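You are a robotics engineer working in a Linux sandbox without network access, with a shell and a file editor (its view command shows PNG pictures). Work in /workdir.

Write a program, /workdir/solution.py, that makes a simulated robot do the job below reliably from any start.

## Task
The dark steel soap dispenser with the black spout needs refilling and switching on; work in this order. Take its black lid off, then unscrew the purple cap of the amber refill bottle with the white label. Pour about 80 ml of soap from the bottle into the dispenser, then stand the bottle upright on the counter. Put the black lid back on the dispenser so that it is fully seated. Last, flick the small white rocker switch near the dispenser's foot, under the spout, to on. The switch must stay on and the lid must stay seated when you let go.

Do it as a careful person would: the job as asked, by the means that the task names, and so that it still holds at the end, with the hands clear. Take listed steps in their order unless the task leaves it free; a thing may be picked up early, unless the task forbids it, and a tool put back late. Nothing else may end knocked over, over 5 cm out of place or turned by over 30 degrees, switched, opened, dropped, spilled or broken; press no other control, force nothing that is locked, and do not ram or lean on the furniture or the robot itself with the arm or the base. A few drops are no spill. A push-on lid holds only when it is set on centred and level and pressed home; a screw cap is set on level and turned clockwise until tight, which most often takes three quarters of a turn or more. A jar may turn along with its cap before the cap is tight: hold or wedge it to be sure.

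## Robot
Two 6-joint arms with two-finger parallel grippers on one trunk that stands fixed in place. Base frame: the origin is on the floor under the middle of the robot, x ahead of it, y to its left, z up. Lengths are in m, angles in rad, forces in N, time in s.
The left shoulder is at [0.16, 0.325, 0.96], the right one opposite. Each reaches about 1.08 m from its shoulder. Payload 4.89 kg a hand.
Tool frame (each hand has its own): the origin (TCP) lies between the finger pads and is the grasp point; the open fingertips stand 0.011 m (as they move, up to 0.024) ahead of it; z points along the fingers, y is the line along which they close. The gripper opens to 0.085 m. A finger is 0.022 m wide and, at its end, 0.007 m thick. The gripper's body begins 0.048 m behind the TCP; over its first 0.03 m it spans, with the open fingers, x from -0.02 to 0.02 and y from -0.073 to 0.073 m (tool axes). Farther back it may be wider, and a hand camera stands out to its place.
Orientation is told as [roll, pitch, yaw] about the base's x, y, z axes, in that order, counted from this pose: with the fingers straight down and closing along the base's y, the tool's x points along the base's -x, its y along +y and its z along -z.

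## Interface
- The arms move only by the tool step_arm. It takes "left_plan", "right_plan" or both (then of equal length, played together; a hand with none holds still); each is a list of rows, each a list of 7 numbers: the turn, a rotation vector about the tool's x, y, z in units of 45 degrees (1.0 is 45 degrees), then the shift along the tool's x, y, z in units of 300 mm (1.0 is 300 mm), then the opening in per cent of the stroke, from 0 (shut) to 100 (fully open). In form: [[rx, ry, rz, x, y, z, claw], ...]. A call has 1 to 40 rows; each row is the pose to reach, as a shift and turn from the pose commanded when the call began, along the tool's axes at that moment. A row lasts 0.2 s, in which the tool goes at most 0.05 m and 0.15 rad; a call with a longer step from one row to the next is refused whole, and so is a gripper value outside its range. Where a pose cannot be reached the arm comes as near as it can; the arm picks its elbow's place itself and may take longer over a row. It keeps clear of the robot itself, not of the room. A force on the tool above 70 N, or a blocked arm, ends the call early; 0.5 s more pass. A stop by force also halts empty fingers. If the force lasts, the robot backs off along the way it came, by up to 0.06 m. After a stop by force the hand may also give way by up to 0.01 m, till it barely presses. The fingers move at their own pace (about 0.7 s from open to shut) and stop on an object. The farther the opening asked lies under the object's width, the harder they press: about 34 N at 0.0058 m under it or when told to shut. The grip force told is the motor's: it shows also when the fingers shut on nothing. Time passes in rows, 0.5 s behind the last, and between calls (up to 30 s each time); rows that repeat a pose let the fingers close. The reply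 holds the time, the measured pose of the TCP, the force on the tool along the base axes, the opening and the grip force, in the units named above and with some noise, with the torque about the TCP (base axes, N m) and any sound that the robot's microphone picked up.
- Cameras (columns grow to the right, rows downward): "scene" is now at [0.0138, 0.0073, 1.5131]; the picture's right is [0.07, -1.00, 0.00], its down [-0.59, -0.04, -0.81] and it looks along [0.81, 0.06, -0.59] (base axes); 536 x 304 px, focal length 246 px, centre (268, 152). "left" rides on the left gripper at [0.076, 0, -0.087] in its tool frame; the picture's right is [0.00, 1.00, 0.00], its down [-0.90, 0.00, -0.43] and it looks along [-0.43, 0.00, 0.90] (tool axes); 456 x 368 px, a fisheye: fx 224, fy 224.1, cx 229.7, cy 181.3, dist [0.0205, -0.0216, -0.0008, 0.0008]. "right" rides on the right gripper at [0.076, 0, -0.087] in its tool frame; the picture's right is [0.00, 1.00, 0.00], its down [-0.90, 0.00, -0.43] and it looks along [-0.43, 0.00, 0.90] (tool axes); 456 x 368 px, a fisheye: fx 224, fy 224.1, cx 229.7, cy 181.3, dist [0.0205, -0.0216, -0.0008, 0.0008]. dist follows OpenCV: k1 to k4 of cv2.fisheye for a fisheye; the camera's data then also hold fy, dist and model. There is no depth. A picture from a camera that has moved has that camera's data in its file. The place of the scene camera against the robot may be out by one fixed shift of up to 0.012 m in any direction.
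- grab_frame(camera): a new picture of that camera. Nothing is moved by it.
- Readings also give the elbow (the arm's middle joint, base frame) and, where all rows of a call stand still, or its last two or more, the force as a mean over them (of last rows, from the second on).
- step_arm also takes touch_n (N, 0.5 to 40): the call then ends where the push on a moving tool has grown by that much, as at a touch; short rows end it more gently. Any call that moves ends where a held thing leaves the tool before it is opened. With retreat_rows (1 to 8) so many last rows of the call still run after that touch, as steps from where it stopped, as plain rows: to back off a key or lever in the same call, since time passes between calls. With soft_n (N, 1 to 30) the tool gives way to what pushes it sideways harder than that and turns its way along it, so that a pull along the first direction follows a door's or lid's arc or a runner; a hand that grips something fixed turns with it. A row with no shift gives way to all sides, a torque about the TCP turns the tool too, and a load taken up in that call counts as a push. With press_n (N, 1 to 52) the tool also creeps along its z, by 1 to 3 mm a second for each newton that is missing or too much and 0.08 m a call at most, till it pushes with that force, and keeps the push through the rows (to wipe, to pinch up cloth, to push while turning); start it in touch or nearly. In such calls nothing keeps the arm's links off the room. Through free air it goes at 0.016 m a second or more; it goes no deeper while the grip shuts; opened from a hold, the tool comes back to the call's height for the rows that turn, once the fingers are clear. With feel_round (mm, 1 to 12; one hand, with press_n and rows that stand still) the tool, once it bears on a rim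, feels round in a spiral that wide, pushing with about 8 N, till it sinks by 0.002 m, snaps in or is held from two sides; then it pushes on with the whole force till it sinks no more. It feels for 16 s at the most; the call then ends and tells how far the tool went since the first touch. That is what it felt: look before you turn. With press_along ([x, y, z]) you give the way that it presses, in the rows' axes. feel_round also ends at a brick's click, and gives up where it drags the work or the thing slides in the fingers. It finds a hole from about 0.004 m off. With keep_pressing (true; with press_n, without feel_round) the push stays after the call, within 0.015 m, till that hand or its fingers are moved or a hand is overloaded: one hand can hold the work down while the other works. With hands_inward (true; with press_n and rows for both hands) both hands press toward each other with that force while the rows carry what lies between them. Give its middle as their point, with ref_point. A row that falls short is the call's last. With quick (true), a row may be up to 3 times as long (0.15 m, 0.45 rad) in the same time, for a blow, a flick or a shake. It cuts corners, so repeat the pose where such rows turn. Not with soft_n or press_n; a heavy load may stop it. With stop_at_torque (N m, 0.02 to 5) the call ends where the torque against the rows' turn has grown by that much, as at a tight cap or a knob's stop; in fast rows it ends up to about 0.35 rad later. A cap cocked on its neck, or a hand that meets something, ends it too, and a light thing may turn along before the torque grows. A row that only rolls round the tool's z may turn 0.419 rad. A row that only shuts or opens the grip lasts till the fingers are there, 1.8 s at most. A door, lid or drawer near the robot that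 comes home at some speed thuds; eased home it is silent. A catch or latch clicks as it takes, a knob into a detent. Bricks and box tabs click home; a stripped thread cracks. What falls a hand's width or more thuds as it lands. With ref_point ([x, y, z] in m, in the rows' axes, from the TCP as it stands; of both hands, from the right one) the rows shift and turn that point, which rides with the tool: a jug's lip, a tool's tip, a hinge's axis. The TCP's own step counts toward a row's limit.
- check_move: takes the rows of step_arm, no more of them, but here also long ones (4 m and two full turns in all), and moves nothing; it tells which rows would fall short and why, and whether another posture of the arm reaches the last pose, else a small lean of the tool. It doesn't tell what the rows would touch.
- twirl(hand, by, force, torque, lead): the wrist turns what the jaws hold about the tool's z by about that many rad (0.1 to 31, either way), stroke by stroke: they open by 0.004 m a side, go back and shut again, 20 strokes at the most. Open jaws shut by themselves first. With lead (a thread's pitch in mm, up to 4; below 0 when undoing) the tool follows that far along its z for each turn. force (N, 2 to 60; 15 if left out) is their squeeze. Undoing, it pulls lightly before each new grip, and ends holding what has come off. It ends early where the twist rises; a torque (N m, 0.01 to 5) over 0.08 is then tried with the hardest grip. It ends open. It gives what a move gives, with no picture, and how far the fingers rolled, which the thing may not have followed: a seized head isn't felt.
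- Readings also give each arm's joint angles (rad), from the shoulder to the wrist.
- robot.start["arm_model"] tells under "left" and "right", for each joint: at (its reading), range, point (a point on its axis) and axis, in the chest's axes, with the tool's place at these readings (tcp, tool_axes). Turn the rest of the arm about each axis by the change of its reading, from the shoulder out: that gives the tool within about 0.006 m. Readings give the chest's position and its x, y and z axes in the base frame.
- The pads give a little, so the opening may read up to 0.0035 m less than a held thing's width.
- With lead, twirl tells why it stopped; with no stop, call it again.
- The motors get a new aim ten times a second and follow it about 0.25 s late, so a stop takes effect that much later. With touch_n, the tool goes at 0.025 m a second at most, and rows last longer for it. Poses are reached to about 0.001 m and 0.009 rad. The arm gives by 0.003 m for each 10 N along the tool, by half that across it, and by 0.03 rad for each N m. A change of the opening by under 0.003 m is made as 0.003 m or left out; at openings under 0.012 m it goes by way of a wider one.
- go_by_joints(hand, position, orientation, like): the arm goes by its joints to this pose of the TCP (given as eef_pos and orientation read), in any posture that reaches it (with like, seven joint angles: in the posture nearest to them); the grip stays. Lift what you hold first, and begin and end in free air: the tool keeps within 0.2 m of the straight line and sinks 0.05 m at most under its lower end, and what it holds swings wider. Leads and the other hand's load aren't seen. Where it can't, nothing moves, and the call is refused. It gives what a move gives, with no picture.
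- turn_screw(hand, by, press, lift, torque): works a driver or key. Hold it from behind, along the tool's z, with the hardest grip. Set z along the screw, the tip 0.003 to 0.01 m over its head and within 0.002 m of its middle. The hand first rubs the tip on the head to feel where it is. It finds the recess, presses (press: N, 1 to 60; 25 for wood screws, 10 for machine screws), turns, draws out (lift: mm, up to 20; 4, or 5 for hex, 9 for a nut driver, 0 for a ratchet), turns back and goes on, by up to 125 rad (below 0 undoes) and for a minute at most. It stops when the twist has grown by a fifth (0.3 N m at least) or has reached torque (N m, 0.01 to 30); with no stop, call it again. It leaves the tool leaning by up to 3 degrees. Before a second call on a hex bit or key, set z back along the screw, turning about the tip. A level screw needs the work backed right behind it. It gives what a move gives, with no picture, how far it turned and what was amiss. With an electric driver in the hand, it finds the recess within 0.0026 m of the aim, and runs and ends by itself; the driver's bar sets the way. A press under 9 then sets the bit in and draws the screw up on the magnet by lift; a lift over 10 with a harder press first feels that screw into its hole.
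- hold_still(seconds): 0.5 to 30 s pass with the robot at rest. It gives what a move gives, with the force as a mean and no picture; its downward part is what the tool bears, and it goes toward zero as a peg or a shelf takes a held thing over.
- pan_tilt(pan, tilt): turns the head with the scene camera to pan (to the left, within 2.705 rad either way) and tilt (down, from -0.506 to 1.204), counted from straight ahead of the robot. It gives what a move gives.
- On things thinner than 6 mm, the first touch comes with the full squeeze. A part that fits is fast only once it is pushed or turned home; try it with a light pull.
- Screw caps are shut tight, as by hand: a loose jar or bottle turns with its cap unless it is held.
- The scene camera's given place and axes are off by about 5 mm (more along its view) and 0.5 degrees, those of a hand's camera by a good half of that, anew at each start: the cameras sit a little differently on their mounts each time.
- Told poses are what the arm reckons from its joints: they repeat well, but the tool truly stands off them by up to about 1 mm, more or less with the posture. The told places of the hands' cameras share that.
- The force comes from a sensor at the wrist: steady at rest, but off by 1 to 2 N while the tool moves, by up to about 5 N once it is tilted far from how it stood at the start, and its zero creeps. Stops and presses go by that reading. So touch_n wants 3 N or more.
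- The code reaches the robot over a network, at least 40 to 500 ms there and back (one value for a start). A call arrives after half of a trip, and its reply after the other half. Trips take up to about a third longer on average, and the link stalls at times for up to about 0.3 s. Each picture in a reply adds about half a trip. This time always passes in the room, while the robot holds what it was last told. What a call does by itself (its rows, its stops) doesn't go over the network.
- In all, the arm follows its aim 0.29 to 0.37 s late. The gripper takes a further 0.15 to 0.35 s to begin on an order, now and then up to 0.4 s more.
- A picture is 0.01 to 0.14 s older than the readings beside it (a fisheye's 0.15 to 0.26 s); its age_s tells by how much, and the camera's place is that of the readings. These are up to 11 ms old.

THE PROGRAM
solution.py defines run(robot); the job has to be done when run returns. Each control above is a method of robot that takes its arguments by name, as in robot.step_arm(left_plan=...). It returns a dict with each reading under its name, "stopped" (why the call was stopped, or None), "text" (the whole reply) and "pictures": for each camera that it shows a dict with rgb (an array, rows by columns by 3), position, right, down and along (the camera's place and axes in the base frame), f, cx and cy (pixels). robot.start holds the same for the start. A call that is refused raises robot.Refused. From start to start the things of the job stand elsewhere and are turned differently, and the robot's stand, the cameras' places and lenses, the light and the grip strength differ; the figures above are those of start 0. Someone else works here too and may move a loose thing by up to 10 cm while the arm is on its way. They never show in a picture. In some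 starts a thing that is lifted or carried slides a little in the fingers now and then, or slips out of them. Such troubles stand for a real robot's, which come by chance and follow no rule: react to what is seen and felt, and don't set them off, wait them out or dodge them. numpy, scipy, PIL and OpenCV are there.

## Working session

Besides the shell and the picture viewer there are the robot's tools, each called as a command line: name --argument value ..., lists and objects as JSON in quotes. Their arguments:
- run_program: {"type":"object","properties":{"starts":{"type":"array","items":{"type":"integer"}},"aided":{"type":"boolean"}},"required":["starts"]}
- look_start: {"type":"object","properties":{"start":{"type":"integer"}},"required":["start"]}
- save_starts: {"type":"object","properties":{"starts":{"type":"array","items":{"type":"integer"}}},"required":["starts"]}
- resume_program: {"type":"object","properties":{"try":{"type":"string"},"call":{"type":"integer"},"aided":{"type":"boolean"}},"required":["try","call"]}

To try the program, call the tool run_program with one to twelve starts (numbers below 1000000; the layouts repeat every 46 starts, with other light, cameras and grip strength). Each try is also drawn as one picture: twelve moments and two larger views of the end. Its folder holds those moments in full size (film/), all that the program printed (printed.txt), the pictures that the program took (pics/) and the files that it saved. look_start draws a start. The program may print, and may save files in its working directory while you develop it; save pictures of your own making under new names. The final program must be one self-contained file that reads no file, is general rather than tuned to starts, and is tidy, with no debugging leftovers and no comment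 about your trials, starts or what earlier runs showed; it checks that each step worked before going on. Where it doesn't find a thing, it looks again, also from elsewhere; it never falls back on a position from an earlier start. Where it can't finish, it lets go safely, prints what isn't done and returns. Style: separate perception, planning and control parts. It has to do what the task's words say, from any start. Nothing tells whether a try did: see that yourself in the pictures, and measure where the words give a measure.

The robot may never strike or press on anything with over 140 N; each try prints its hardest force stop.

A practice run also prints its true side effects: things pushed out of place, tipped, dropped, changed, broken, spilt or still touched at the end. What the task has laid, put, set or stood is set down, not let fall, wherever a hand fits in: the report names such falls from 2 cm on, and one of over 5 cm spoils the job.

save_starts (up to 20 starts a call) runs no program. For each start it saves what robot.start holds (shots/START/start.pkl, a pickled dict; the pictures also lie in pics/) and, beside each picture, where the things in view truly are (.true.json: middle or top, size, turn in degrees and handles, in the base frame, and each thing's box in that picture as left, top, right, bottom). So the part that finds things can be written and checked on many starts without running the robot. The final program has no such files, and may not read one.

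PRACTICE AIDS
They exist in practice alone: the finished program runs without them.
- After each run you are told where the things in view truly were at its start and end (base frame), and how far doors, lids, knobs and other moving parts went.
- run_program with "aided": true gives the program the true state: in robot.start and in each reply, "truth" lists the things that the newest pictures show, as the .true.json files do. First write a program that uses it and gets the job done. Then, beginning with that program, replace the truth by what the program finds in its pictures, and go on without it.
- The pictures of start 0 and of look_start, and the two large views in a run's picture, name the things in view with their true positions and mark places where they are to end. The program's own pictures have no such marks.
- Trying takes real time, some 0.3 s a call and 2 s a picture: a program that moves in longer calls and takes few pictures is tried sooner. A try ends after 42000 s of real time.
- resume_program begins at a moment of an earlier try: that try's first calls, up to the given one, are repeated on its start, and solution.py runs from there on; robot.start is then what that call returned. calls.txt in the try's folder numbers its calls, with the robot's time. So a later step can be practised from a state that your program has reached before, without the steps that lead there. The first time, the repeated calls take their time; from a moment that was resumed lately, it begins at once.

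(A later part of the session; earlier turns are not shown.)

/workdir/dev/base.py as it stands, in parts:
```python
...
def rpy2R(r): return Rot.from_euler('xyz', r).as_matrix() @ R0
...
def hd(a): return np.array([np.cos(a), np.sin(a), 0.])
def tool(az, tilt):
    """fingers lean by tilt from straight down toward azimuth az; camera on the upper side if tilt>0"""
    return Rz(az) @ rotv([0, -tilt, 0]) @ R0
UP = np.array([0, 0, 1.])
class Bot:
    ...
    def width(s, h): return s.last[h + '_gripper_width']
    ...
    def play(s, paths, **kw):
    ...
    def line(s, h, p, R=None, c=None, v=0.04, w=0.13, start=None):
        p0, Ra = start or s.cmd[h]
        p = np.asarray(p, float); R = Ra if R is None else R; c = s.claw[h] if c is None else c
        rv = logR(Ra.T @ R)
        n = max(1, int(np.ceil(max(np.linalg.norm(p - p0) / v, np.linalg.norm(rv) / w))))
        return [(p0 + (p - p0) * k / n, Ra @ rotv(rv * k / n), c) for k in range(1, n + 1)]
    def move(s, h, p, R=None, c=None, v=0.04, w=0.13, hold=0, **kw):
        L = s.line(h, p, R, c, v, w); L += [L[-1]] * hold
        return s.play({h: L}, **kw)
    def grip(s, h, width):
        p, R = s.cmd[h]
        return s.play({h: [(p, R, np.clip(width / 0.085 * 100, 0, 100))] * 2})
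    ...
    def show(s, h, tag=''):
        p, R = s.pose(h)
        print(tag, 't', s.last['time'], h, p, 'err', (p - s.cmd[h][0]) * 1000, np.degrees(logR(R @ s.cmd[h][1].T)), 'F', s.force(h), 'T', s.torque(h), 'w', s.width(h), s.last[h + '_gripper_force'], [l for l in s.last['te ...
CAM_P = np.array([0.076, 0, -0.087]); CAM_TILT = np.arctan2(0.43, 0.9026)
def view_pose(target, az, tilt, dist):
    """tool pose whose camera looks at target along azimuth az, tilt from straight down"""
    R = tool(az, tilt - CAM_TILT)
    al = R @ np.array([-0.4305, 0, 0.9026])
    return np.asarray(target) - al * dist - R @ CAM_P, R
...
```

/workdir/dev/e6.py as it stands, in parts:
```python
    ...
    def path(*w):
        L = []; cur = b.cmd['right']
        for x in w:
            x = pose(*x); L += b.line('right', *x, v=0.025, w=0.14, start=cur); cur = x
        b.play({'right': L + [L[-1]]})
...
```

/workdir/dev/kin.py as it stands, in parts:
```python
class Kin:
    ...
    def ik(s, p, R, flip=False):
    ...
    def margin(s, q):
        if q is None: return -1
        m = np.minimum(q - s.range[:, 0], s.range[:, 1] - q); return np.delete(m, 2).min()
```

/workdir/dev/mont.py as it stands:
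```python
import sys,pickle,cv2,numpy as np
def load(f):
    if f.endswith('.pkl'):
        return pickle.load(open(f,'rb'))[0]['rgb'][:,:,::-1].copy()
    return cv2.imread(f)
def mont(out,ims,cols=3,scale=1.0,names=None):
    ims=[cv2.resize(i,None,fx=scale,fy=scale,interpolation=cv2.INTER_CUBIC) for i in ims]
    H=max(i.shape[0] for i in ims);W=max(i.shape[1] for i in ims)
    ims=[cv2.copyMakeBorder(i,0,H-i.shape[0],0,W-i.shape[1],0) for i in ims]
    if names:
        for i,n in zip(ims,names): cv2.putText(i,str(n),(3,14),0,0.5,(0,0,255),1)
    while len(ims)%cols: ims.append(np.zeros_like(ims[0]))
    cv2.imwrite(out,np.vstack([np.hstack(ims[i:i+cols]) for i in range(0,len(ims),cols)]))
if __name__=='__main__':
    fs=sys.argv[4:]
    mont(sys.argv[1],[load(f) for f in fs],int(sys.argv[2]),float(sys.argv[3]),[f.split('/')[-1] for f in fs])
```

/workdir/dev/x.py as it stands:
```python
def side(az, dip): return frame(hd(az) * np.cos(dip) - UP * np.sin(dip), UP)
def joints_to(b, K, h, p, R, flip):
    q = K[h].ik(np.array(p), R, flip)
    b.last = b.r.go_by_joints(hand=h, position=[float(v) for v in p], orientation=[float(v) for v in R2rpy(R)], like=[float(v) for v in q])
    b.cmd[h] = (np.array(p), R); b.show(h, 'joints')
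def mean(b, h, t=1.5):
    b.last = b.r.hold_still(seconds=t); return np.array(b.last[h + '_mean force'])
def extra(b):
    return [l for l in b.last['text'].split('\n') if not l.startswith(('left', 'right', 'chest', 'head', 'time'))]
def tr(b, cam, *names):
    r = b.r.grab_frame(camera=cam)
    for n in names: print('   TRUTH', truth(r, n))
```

View /workdir/v/a.png

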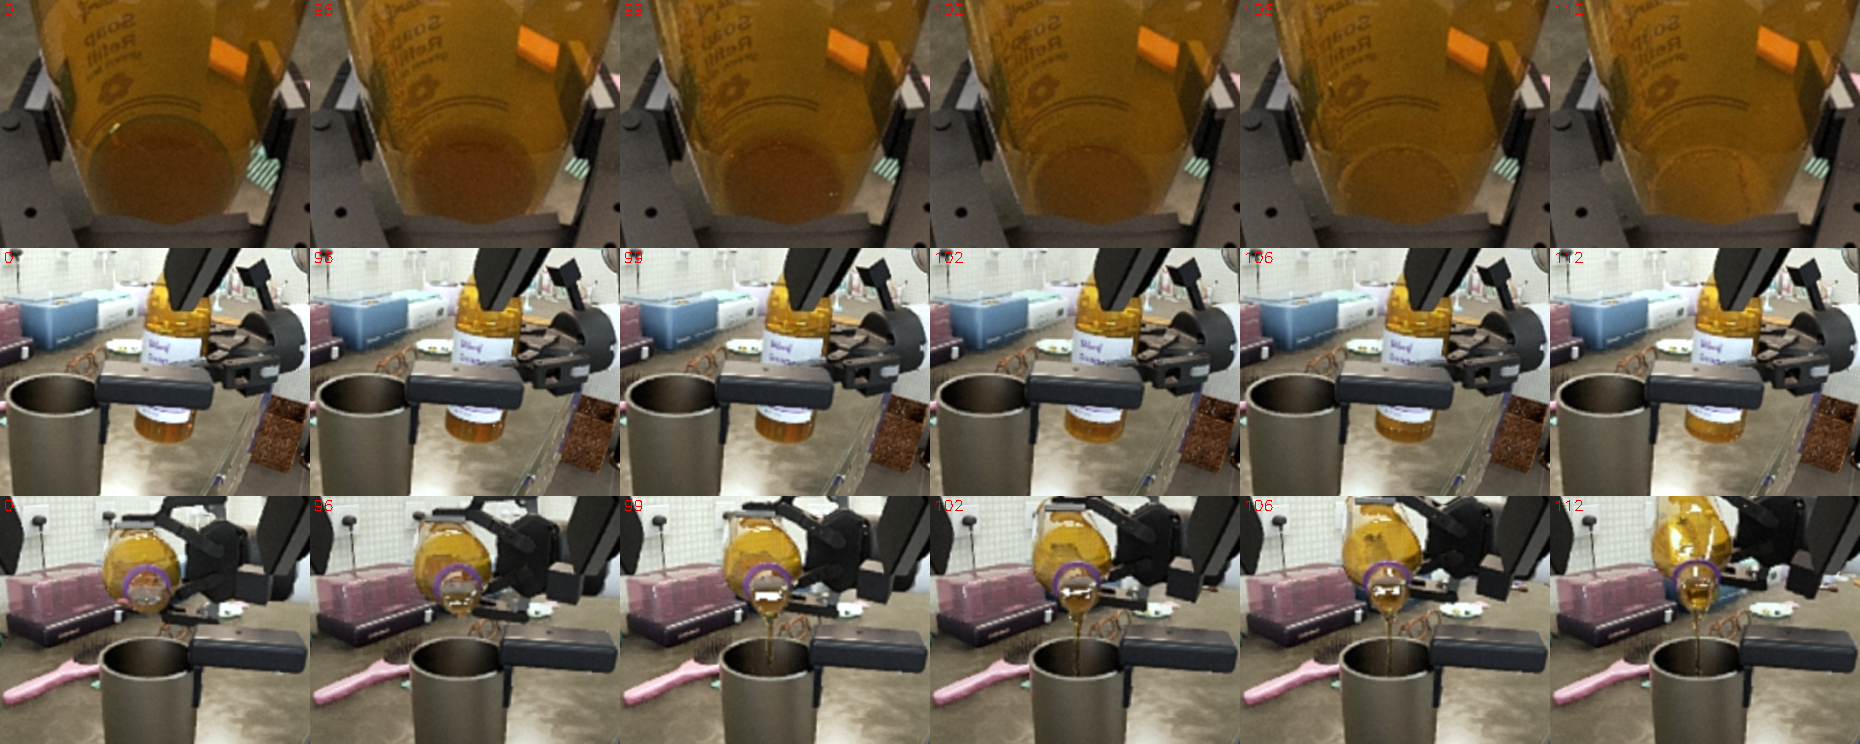

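```bash
cd /workdir/dev && cat > e7.py <<'EOF'
def run(robot):
    b = Bot(robot); K = {h: Kin(robot.start, h) for h in ('left', 'right')}
    D = {}; T = {}
    def snap(cam, name):
        r = robot.grab_frame(camera=cam); h = 'left' if cam == 'scene' else cam
        for t in r['truth']: T[t['name']] = t
        D[name] = dict(pic=r['pictures'][cam], truth=dict(T), pose=(np.array(r[h + '_eef_pos']), rpy2R(r[h + '_orientation'])), width=r[h + '_gripper_width'])
    def disp():
        d = T['sensor soap dispenser']; sp = np.radians(d['yaw'] - 90)
        c = np.array(d['centre']) - 0.038 * hd(sp); c[2] = 0.875
        return c, sp
    def bot():
        c = np.array(T['soap refill bottle']['centre']); c[2] = 0.875; return c
    for t in robot.start['truth']: T[t['name']] = t
    R = tool(0, np.radians(48) - CAM_TILT); p = np.array([0.54, 0.22, 1.32]) - R @ CAM_P
    b.play({'left': b.line('left', p, R), 'right': b.line('right', [0.45, -0.45, 1.25])})
    joints_to(b, K, 'right', [0.56, -0.32, 1.15], side(np.radians(15), np.radians(15)), True)
    robot.pan_tilt(pan=0.0, tilt=0.62)
    snap('scene', 'scene'); snap('left', 'sl'); snap('right', 'sr')
    c, sp = disp(); rad = np.arctan2(c[1] - 0.42, c[0] - 0.06) + 0.17
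    for k, da in enumerate((-50, 0, 50)):
        for tl in (25, 32, 40, 48, 55):
            p, R = view_pose(c + UP * 0.164 + 0.02 * hd(sp), rad + np.radians(da), np.radians(tl), 0.19)
            p = p + 0.035 * hd(rad + np.radians(da))
            if K['left'].margin(K['left'].ik(p, R)) > 0.25: break
        else: print('no view', da); continue
        b.move('left', p, R, hold=2); snap('left', f'dl{k}')
    b.move('left', [0.55, 0.35, 1.25], tool(0, 0.4))
    snap('right', 'sr2')
    bc = bot(); az = np.arctan2(bc[1] + 0.42, bc[0] - 0.06) - 0.05; R = side(az, np.radians(8)); H = 0.08
    b.move('right', bc + UP * 0.24 - 0.2 * R[:, 2], R)
    b.move('right', bc + UP * H - 0.16 * R[:, 2], R, hold=2); snap('right', 'br0')
    bc = bot()
    b.move('right', bc + UP * 0.055 - 0.09 * R[:, 2], R, hold=2); snap('right', 'br1')
    if np.linalg.norm(bot() - bc) > 0.003:
        print('MOVED', bc, bot()); bc = bot()
    b.move('right', bc + UP * H - 0.06 * R[:, 2]); b.move('right', bc + UP * H, v=0.02, hold=1); snap('right', 'br2')
    print('bottle', bc, bot())
    b.grip('right', 0); b.show('right')
    W = []
    for i in range(3):
        b.move('right', bc + UP * (H + 0.003), hold=1); f1 = mean(b, 'right', 1.5)
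        if i == 0: snap('right', 'br3')
        b.grip('right', 0.08); f2 = mean(b, 'right', 1.5); W.append(f2 - f1)
        b.move('right', bc + UP * H, hold=1); b.grip('right', 0)
    print('WEIGHT', *W); D['W'] = W
    b.grip('right', 0.085); b.move('right', bc + UP * H - 0.1 * R[:, 2])
    pickle.dump(D, open('data.pkl', 'wb'))
EOF
cat base.py kin.py x.py e7.py > ../solution.py
```

```text
(no output)
```

run_program --starts '[8,0,25]' --aided true

```text
start 8: the program crashed; ended at 7 s after 4 calls; force stops 0; side effects: none; picture: runs/010_start8/film.png
truly, at the start (base frame, m): sensor soap dispenser middle [0.722, 0.099, 0.961], turned -59.0 degrees; soap refill bottle middle [0.801, -0.17, 0.974], turned 153.0 degrees; counter top [1.03, -0.38, 0.875], turned 180.0 degrees; bottle cap middle [0.801, -0.17, 1.068], turned 153.0 degrees
truly, at the end (base frame, m): sensor soap dispenser middle [0.722, 0.099, 0.961], turned -59.0 degrees; soap refill bottle middle [0.801, -0.17, 0.974], turned 153.0 degrees; counter top [1.03, -0.38, 0.875], turned 180.0 degrees; dispenser switch middle [0.718, 0.097, 0.905], turned to -9.0 degrees (shut -9.0, open 9.0); dispenser lid middle [0.755, 0.118, 1.032], turned -59.0 degrees; bottle cap middle [0.801, -0.17, 1.068], turned 153.0 degrees; water jug middle [0.832, 0.428, 0.945], turned 20.0 degrees
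truly, parts that move: dispenser switch turns from -9 (shut) to 9 (open) degrees: -9 at the start, -9 to -9 on the way, -9 at the end
joints t 6.0 right [ 0.5597 -0.32    1.1502] err [-0.3  0.   0.2] [-0.1738  0.0711  0.0651] F [-0.2  1.5 -1.7] T [ 0.04 -0.18 -0.17] w 0.0851 0.0 []
Traceback (most recent call last):
  File "solution.py", line 145, in run
    snap('scene', 'scene'); snap('left', 'sl'); snap('right', 'sr')
    ~~~~^^^^^^^^^^^^^^^^^^
  File "solution.py", line 133, in snap
    D[name] = dict(pic=r['pictures'][cam], truth=dict(T), pose=(np.array(r[h + '_eef_pos']), rpy2R(r[h + '_orientation'])), width=r[h + '_gripper_width'])
                                                                         ~^^^^^^^^^^^^^^^^
KeyError: 'left_eef_pos'

start 0: the program crashed; ended at 9 s after 4 calls; force stops 0; side effects: none; picture: runs/010_start0/film.png
truly, at the start (base frame, m): sensor soap dispenser middle [0.819, 0.033, 0.961], turned 40.0 degrees; soap refill bottle middle [0.745, -0.325, 0.974], turned 112.0 degrees; counter top [1.03, -0.33, 0.875], turned 180.0 degrees
truly, at the end (base frame, m): sensor soap dispenser middle [0.819, 0.033, 0.961], turned 40.0 degrees; soap refill bottle middle [0.745, -0.325, 0.974], turned 112.0 degrees; counter top [1.03, -0.33, 0.875], turned 180.0 degrees; bottle cap middle [0.745, -0.325, 1.068], turned 112.0 degrees; dispenser lid middle [0.795, 0.062, 1.032], turned 40.0 degrees
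joints t 7.1 right [ 0.5597 -0.32    1.1498] err [-0.3  0.  -0.2] [ 0.2442  0.0627 -0.1596] F [-2.4  1.  -1.2] T [ 0.   -0.19 -0.11] w 0.0851 0.1 []
Traceback (most recent call last):
  File "solution.py", line 145, in run
    snap('scene', 'scene'); snap('left', 'sl'); snap('right', 'sr')
    ~~~~^^^^^^^^^^^^^^^^^^
  File "solution.py", line 133, in snap
    D[name] = dict(pic=r['pictures'][cam], truth=dict(T), pose=(np.array(r[h + '_eef_pos']), rpy2R(r[h + '_orientation'])), width=r[h + '_gripper_width'])
                                                                         ~^^^^^^^^^^^^^^^^
KeyError: 'left_eef_pos'

start 25: the program crashed; ended at 9 s after 4 calls; force stops 0; side effects: none; picture: runs/010_start25/film.png
truly, at the start (base frame, m): sensor soap dispenser middle [0.962, 0.262, 0.961], turned 40.0 degrees; soap refill bottle middle [0.928, -0.247, 0.974], turned 153.0 degrees; counter top [1.08, -0.33, 0.875], turned -180.0 degrees
truly, at the end (base frame, m): sensor soap dispenser middle [0.962, 0.262, 0.961], turned 40.0 degrees; soap refill bottle middle [0.928, -0.247, 0.974], turned 153.0 degrees; counter top [1.08, -0.33, 0.875], turned -180.0 degrees; bottle cap middle [0.928, -0.247, 1.068], turned 153.0 degrees; dispenser lid middle [0.938, 0.29, 1.032], turned 40.0 degrees
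joints t 7.7 right [ 0.56   -0.32    1.1499] err [ 0.   0.  -0.1] [ 0.1721 -0.0734  0.0261] F [ 0.4 -0.1  1. ] T [0.07 0.19 0.04] w 0.085 0.1 []
Traceback (most recent call last):
  File "solution.py", line 145, in run
    snap('scene', 'scene'); snap('left', 'sl'); snap('right', 'sr')
    ~~~~^^^^^^^^^^^^^^^^^^
  File "solution.py", line 133, in snap
    D[name] = dict(pic=r['pictures'][cam], truth=dict(T), pose=(np.array(r[h + '_eef_pos']), rpy2R(r[h + '_orientation'])), width=r[h + '_gripper_width'])
                                                                         ~^^^^^^^^^^^^^^^^
KeyError: 'left_eef_pos'
```

```bash
cd /workdir/dev && sed -i "s/pose=(np.array(r\[h + '_eef_pos'\]), rpy2R(r\[h + '_orientation'\])), width=r\[h + '_gripper_width'\])/pose=b.pose(h), width=b.width(h))/" e7.py && cat base.py kin.py x.py e7.py > ../solution.py
```

```text
(no output)
```

run_program --starts '[8,0,25]' --aided true

```text
start 8: the program ran to its end; ended at 62 s after 44 calls; force stops 0; side effects: none; picture: runs/011_start8/film.png
truly, at the start (base frame, m): sensor soap dispenser middle [0.722, 0.099, 0.961], turned -59.0 degrees; soap refill bottle middle [0.801, -0.17, 0.974], turned 153.0 degrees; counter top [1.03, -0.38, 0.875], turned 180.0 degrees; bottle cap middle [0.801, -0.17, 1.068], turned 153.0 degrees
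truly, at the end (base frame, m): sensor soap dispenser middle [0.722, 0.099, 0.961], turned -59.0 degrees; soap refill bottle middle [0.803, -0.169, 0.974], turned 151.0 degrees; counter top [1.03, -0.38, 0.875], turned 180.0 degrees; dispenser switch middle [0.718, 0.097, 0.905], turned to -9.0 degrees (shut -9.0, open 9.0); bottle cap middle [0.803, -0.169, 1.068], turned 151.0 degrees; comb middle [0.943, -0.08, 0.877], turned -90.0 degrees; reading glasses middle [0.99, -0.26, 0.896], turned -85.0 degrees; makeup chest top drawer middle [0.852, -0.4, 0.77], slid to 0.0 (shut 0.0, open 0.36); dispenser lid middle [0.755, 0.118, 1.032], turned -59.0 degrees; hairbrush middle [1.006, 0.005, 0.895], turned -90.0 degrees; silver ring middle [0.966, -0.428, 0.882], turned 180.0 degrees; trinket dish middle [0.98, -0.42, 0.884], turned 180.0 degrees; gold ring middle [0.994, -0.42, 0.882], turned 180.0 degrees; roller switch middle [1.113, -0.21, 0.898], turned to -9.0 degrees (shut -9.0, open 9.0); water jug middle [0.832, 0.428, 0.945], turned 20.0 degrees; makeup chest middle drawer middle [0.852, -0.4, 0.621], slid to 0.0 (shut 0.0, open 0.36)
truly, parts that move: dispenser switch turns from -9 (shut) to 9 (open) degrees: -9 at the start, -9 to -9 on the way, -9 at the end; care chest top drawer slides from 0 (shut) to 360 (open) mm: 0 at the start, 0 to 0 on the way, 0 at the end; makeup chest top drawer slides from 0 (shut) to 360 (open) mm: 0 at the start, 0 to 0 on the way, 0 at the end; roller switch turns from -9 (shut) to 9 (open) degrees: -9 at the start, -9 to -9 on the way, -9 at the end; makeup chest middle drawer slides from 0 (shut) to 360 (open) mm: 0 at the start, 0 to 0 on the way, 0 at the end
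joints t 6.0 right [ 0.5597 -0.3201  1.1499] err [-0.3 -0.1 -0.1] [ 0.2574 -0.1698  0.0758] F [-0.3  1.5 -1.6] T [ 0.04 -0.18 -0.16] w 0.0851 0.1 []
bottle [ 0.801 -0.17   0.875] [ 0.801 -0.17   0.875]
 t 28.1 right [ 0.8004 -0.17    0.9554] err [-0.6  0.   0.4] [-0.0492  0.1748 -0.103 ] F [-0.5  1.8 -1.2] T [ 0.04 -0.12 -0.22] w 0.062 38.2 []
WEIGHT [0.24 0.12 1.66] [0.01 0.   1.34] [-0.09  0.1   1.29]

start 0: the program ran to its end; ended at 79 s after 44 calls; force stops 0; side effects: none; picture: runs/011_start0/film.png
truly, at the start (base frame, m): sensor soap dispenser middle [0.819, 0.033, 0.961], turned 40.0 degrees; soap refill bottle middle [0.745, -0.325, 0.974], turned 112.0 degrees; counter top [1.03, -0.33, 0.875], turned 180.0 degrees
truly, at the end (base frame, m): sensor soap dispenser middle [0.819, 0.033, 0.961], turned 40.0 degrees; soap refill bottle middle [0.748, -0.325, 0.974], turned 111.0 degrees; counter top [1.03, -0.33, 0.875], turned 180.0 degrees; dispenser switch middle [0.823, 0.03, 0.905], turned to -9.0 degrees (shut -9.0, open 9.0); bottle cap middle [0.748, -0.325, 1.068], turned 111.0 degrees; makeup chest top drawer middle [0.852, -0.35, 0.77], slid to 0.0 (shut 0.0, open 0.36); silver ring middle [0.966, -0.378, 0.882], turned 180.0 degrees; trinket dish middle [0.98, -0.37, 0.884], turned 180.0 degrees; gold ring middle [0.994, -0.37, 0.882], turned 180.0 degrees; reading glasses middle [0.99, -0.21, 0.896], turned -85.0 degrees; dental brace middle [0.976, -0.48, 0.879], turned -100.0 degrees; makeup chest middle drawer middle [0.852, -0.35, 0.621], slid to 0.0 (shut 0.0, open 0.36); baby soother middle [0.97, -0.58, 0.896], turned 180.0 degrees; dispenser lid middle [0.795, 0.062, 1.032], turned 40.0 degrees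; water jug middle [0.832, 0.478, 0.945], turned 20.0 degrees; comb middle [0.943, -0.03, 0.877], turned -90.0 degrees
truly, parts that move: care chest top drawer slides from 0 (shut) to 360 (open) mm: 0 at the start, 0 to 0 on the way, 0 at the end; roller set lid turns from 0 (shut) to 100 (open) degrees: -0 at the start, -0 to -0 on the way, -0 at the end; hair dryer switch slides from 0 (shut) to 22 (open) mm: 0 at the start, 0 to 0 on the way, 0 at the end; roller switch turns from -9 (shut) to 9 (open) degrees: -9 at the start, -9 to -9 on the way, -9 at the end; dispenser switch turns from -9 (shut) to 9 (open) degrees: -9 at the start, -9 to -9 on the way, -9 at the end; makeup chest top drawer slides from 0 (shut) to 360 (open) mm: 0 at the start, 0 to 0 on the way, 0 at the end; makeup chest middle drawer slides from 0 (shut) to 360 (open) mm: 0 at the start, 0 to 0 on the way, 0 at the end
joints t 7.3 right [ 0.5596 -0.3198  1.1499] err [-0.4  0.2 -0.1] [ 0.1007 -0.0921 -0.1361] F [-2.2  0.5 -1.8] T [ 0.05 -0.26 -0.03] w 0.0851 0.1 []
bottle [ 0.745 -0.325  0.875] [ 0.745 -0.325  0.875]
 t 38.1 right [ 0.7451 -0.3251  0.955 ] err [ 0.1 -0.1  0. ] [ 0.1584 -0.0925  0.1491] F [-2.7  0.1 -1.4] T [ 0.01 -0.21  0.06] w 0.062 32.5 []
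WEIGHT [-0.01 -0.1   1.58] [-0.14 -0.22  1.48] [-0.21 -0.31  1.83]

start 25: the program ran to its end; ended at 62 s after 42 calls; force stops 0; side effects: none; picture: runs/011_start25/film.png
truly, at the start (base frame, m): sensor soap dispenser middle [0.962, 0.262, 0.961], turned 40.0 degrees; soap refill bottle middle [0.928, -0.247, 0.974], turned 153.0 degrees; counter top [1.08, -0.33, 0.875], turned -180.0 degrees
truly, at the end (base frame, m): sensor soap dispenser middle [0.962, 0.262, 0.961], turned 40.0 degrees; soap refill bottle middle [0.929, -0.247, 0.974], turned 152.0 degrees; counter top [1.08, -0.33, 0.875], turned -180.0 degrees; dispenser switch middle [0.965, 0.258, 0.905], turned to -9.0 degrees (shut -9.0, open 9.0); bottle cap middle [0.929, -0.247, 1.068], turned 152.0 degrees; reading glasses middle [1.04, -0.21, 0.896], turned -85.0 degrees; makeup chest top drawer middle [0.902, -0.35, 0.77], slid to 0.0 (shut 0.0, open 0.36); silver ring middle [1.016, -0.378, 0.882], turned 180.0 degrees; trinket dish middle [1.03, -0.37, 0.884], turned 180.0 degrees; gold ring middle [1.044, -0.37, 0.882], turned 180.0 degrees; comb middle [0.994, -0.03, 0.877], turned -90.0 degrees; dental brace middle [1.026, -0.479, 0.879], turned -100.0 degrees; roller switch middle [1.164, -0.16, 0.898], turned to -9.0 degrees (shut -9.0, open 9.0); makeup chest middle drawer middle [0.903, -0.35, 0.621], slid to 0.0 (shut 0.0, open 0.36); cleaner button middle [1.18, -0.4, 0.988], slid to -0.0 (shut 0.0, open 0.003); hairbrush middle [1.056, 0.055, 0.895], turned -90.0 degrees
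truly, parts that move: care chest top drawer slides from 0 (shut) to 360 (open) mm: 0 at the start, 0 to 0 on the way, 0 at the end; jet button slides from 0 (shut) to 3 (open) mm: -0 at the start, -0 to -0 on the way, -0 at the end; flosser dial turns from 0 (shut) to 160 (open) degrees: 0 at the start, 0 to 0 on the way, 0 at the end; makeup chest top drawer slides from 0 (shut) to 360 (open) mm: 0 at the start, 0 to 0 on the way, 0 at the end; makeup chest middle drawer slides from 0 (shut) to 360 (open) mm: 0 at the start, 0 to 0 on the way, 0 at the end; roller switch turns from -9 (shut) to 9 (open) degrees: -9 at the start, -9 to -9 on the way, -9 at the end; cleaner button slides from 0 (shut) to 3 (open) mm: -0 at the start, -0 to -0 on the way, -0 at the end; dispenser switch turns from -9 (shut) to 9 (open) degrees: -9 at the start, -9 to -9 on the way, -9 at the end
joints t 7.7 right [ 0.5604 -0.3195  1.15  ] err [0.4 0.5 0. ] [ 0.0581 -0.1033 -0.0157] F [ 0.3 -0.4  1.4] T [0.06 0.24 0.08] w 0.085 0.0 []
no view 50
bottle [ 0.928 -0.247  0.875] [ 0.928 -0.247  0.875]
 t 29.3 right [ 0.9276 -0.2468  0.9549] err [-0.4  0.2 -0.1] [-0.0088 -0.0494 -0.1214] F [-0.1 -0.6  1.3] T [0.06 0.22 0.09] w 0.0632 36.9 []
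WEIGHT [-0.52 -0.05  1.99] [-0.23  0.06  1.6 ] [0.23 0.15 1.39]
```

```bash
cd /workdir; python3 - <<'EOF'
import sys
sys.path.insert(0,'dev')
from mont import *
ims=[];N=[]
for s in (0,25):
    D=pickle.load(open(f'runs/011_start{s}/data.pkl','rb'))
    for n in ('scene','sl','sr','dl0'):
        ims.append(D[n]['pic']['rgb'][:,:456,::-1].copy());N.append(f'{s}{n}')
for s in (8,0,25):
    D=pickle.load(open(f'runs/011_start{s}/data.pkl','rb'))
    a=D['br1']['pic']['rgb'][170:300,150:310,::-1]
    ims.append(cv2.resize(a,None,fx=2.8,fy=2.8,interpolation=cv2.INTER_CUBIC));N.append(f'{s}br1')
ims.append(D['br1']['pic']['rgb'][:,:,::-1].copy());N.append('')
mont('v/a.png',ims,4,1.0,N)
EOF
```

```text
(no output)
```

View /workdir/v/a.png

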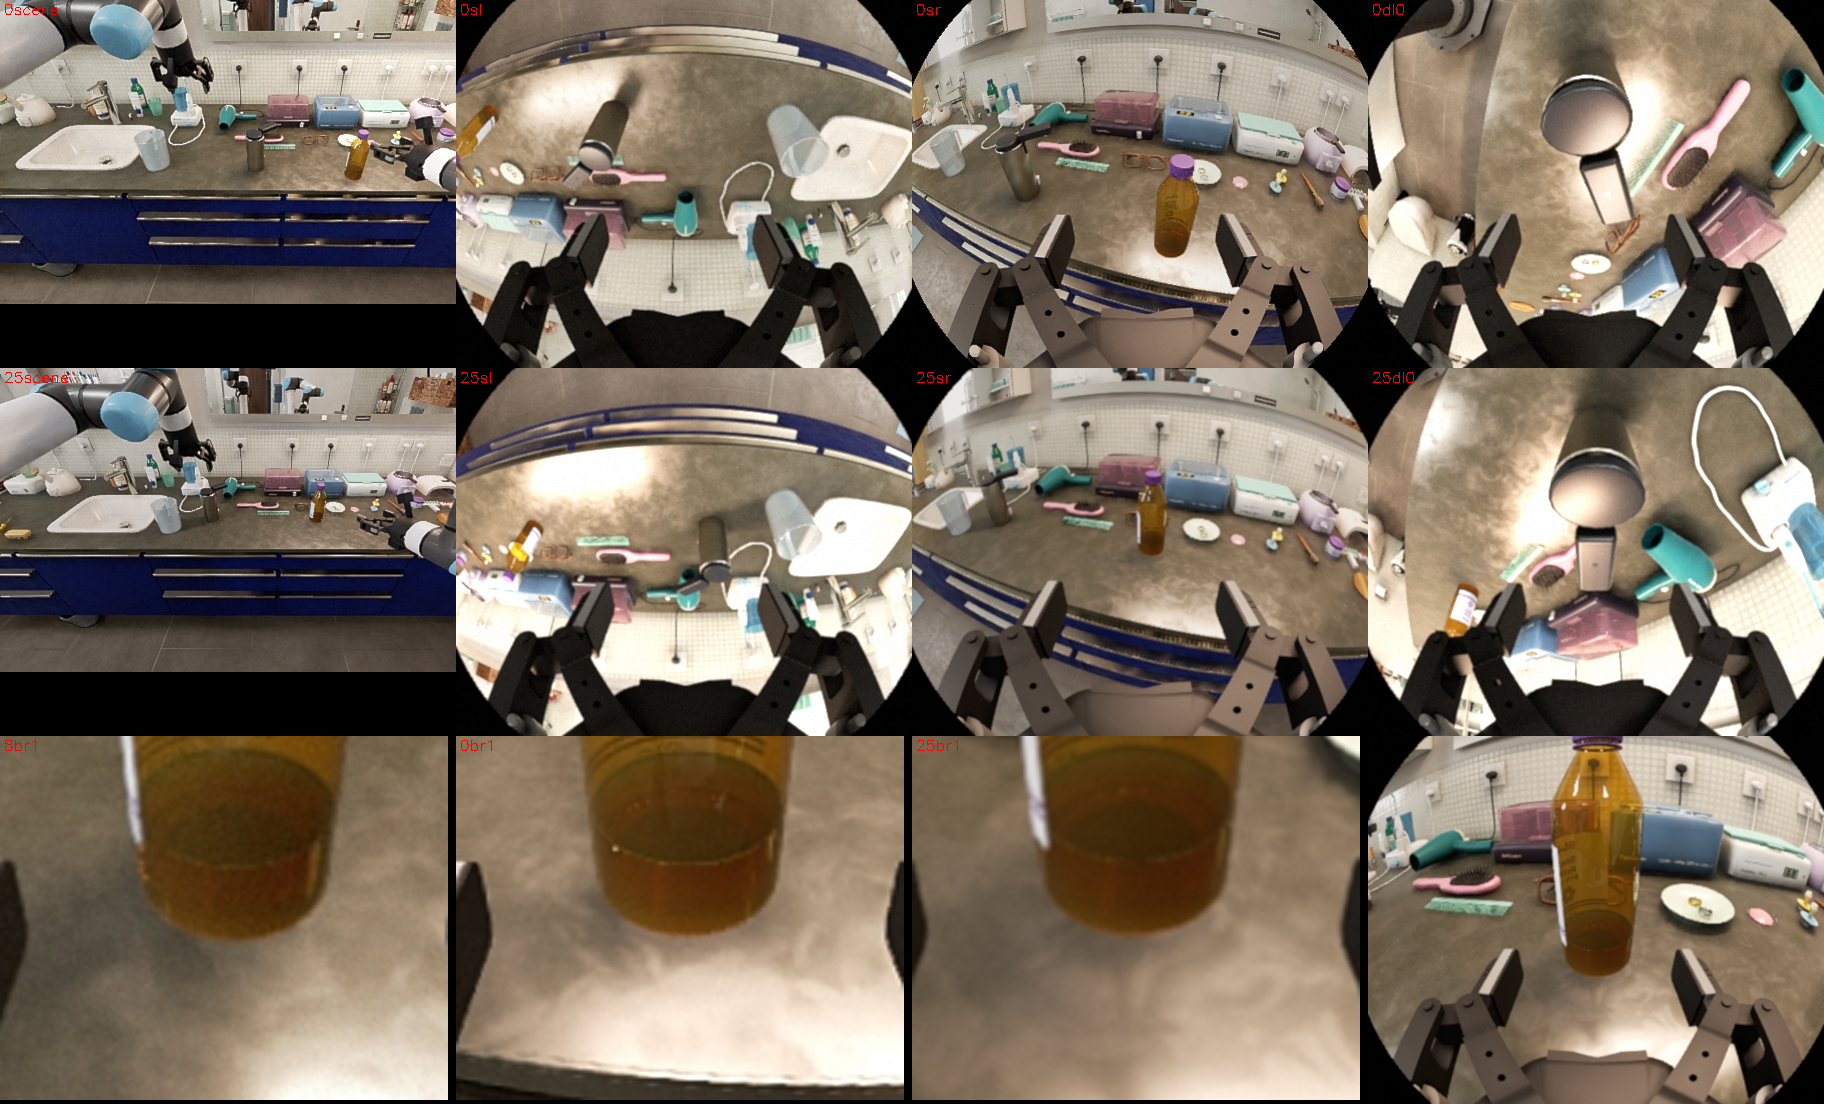

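```bash
cd /workdir/dev && python3 - <<'EOF'
s=open('e7.py').read()
i=s.index("    b.grip('right', 0); b.show('right')"); j=s.index("    pickle.dump")
s=s[:i]+"""    b.grip('right', 0); b.move('right', bc + UP * (H + 0.02), hold=2); snap('right', 'br3'); print(T['soap refill bottle']['centre'], b.width('right'))
    b.move('right', bc + UP * H, hold=1); b.grip('right', 0.085); b.move('right', bc + UP * H - 0.1 * R[:, 2])
"""+s[j:]
s=s.replace("    print('bottle', bc, bot())\n","")
open('e7.py','w').write(s)
s=open('x.py').read().replace("; b.show(h, 'joints')","");open('x.py','w').write(s)
EOF
cat base.py kin.py x.py e7.py > ../solution.py
```

```text
(no output)
```

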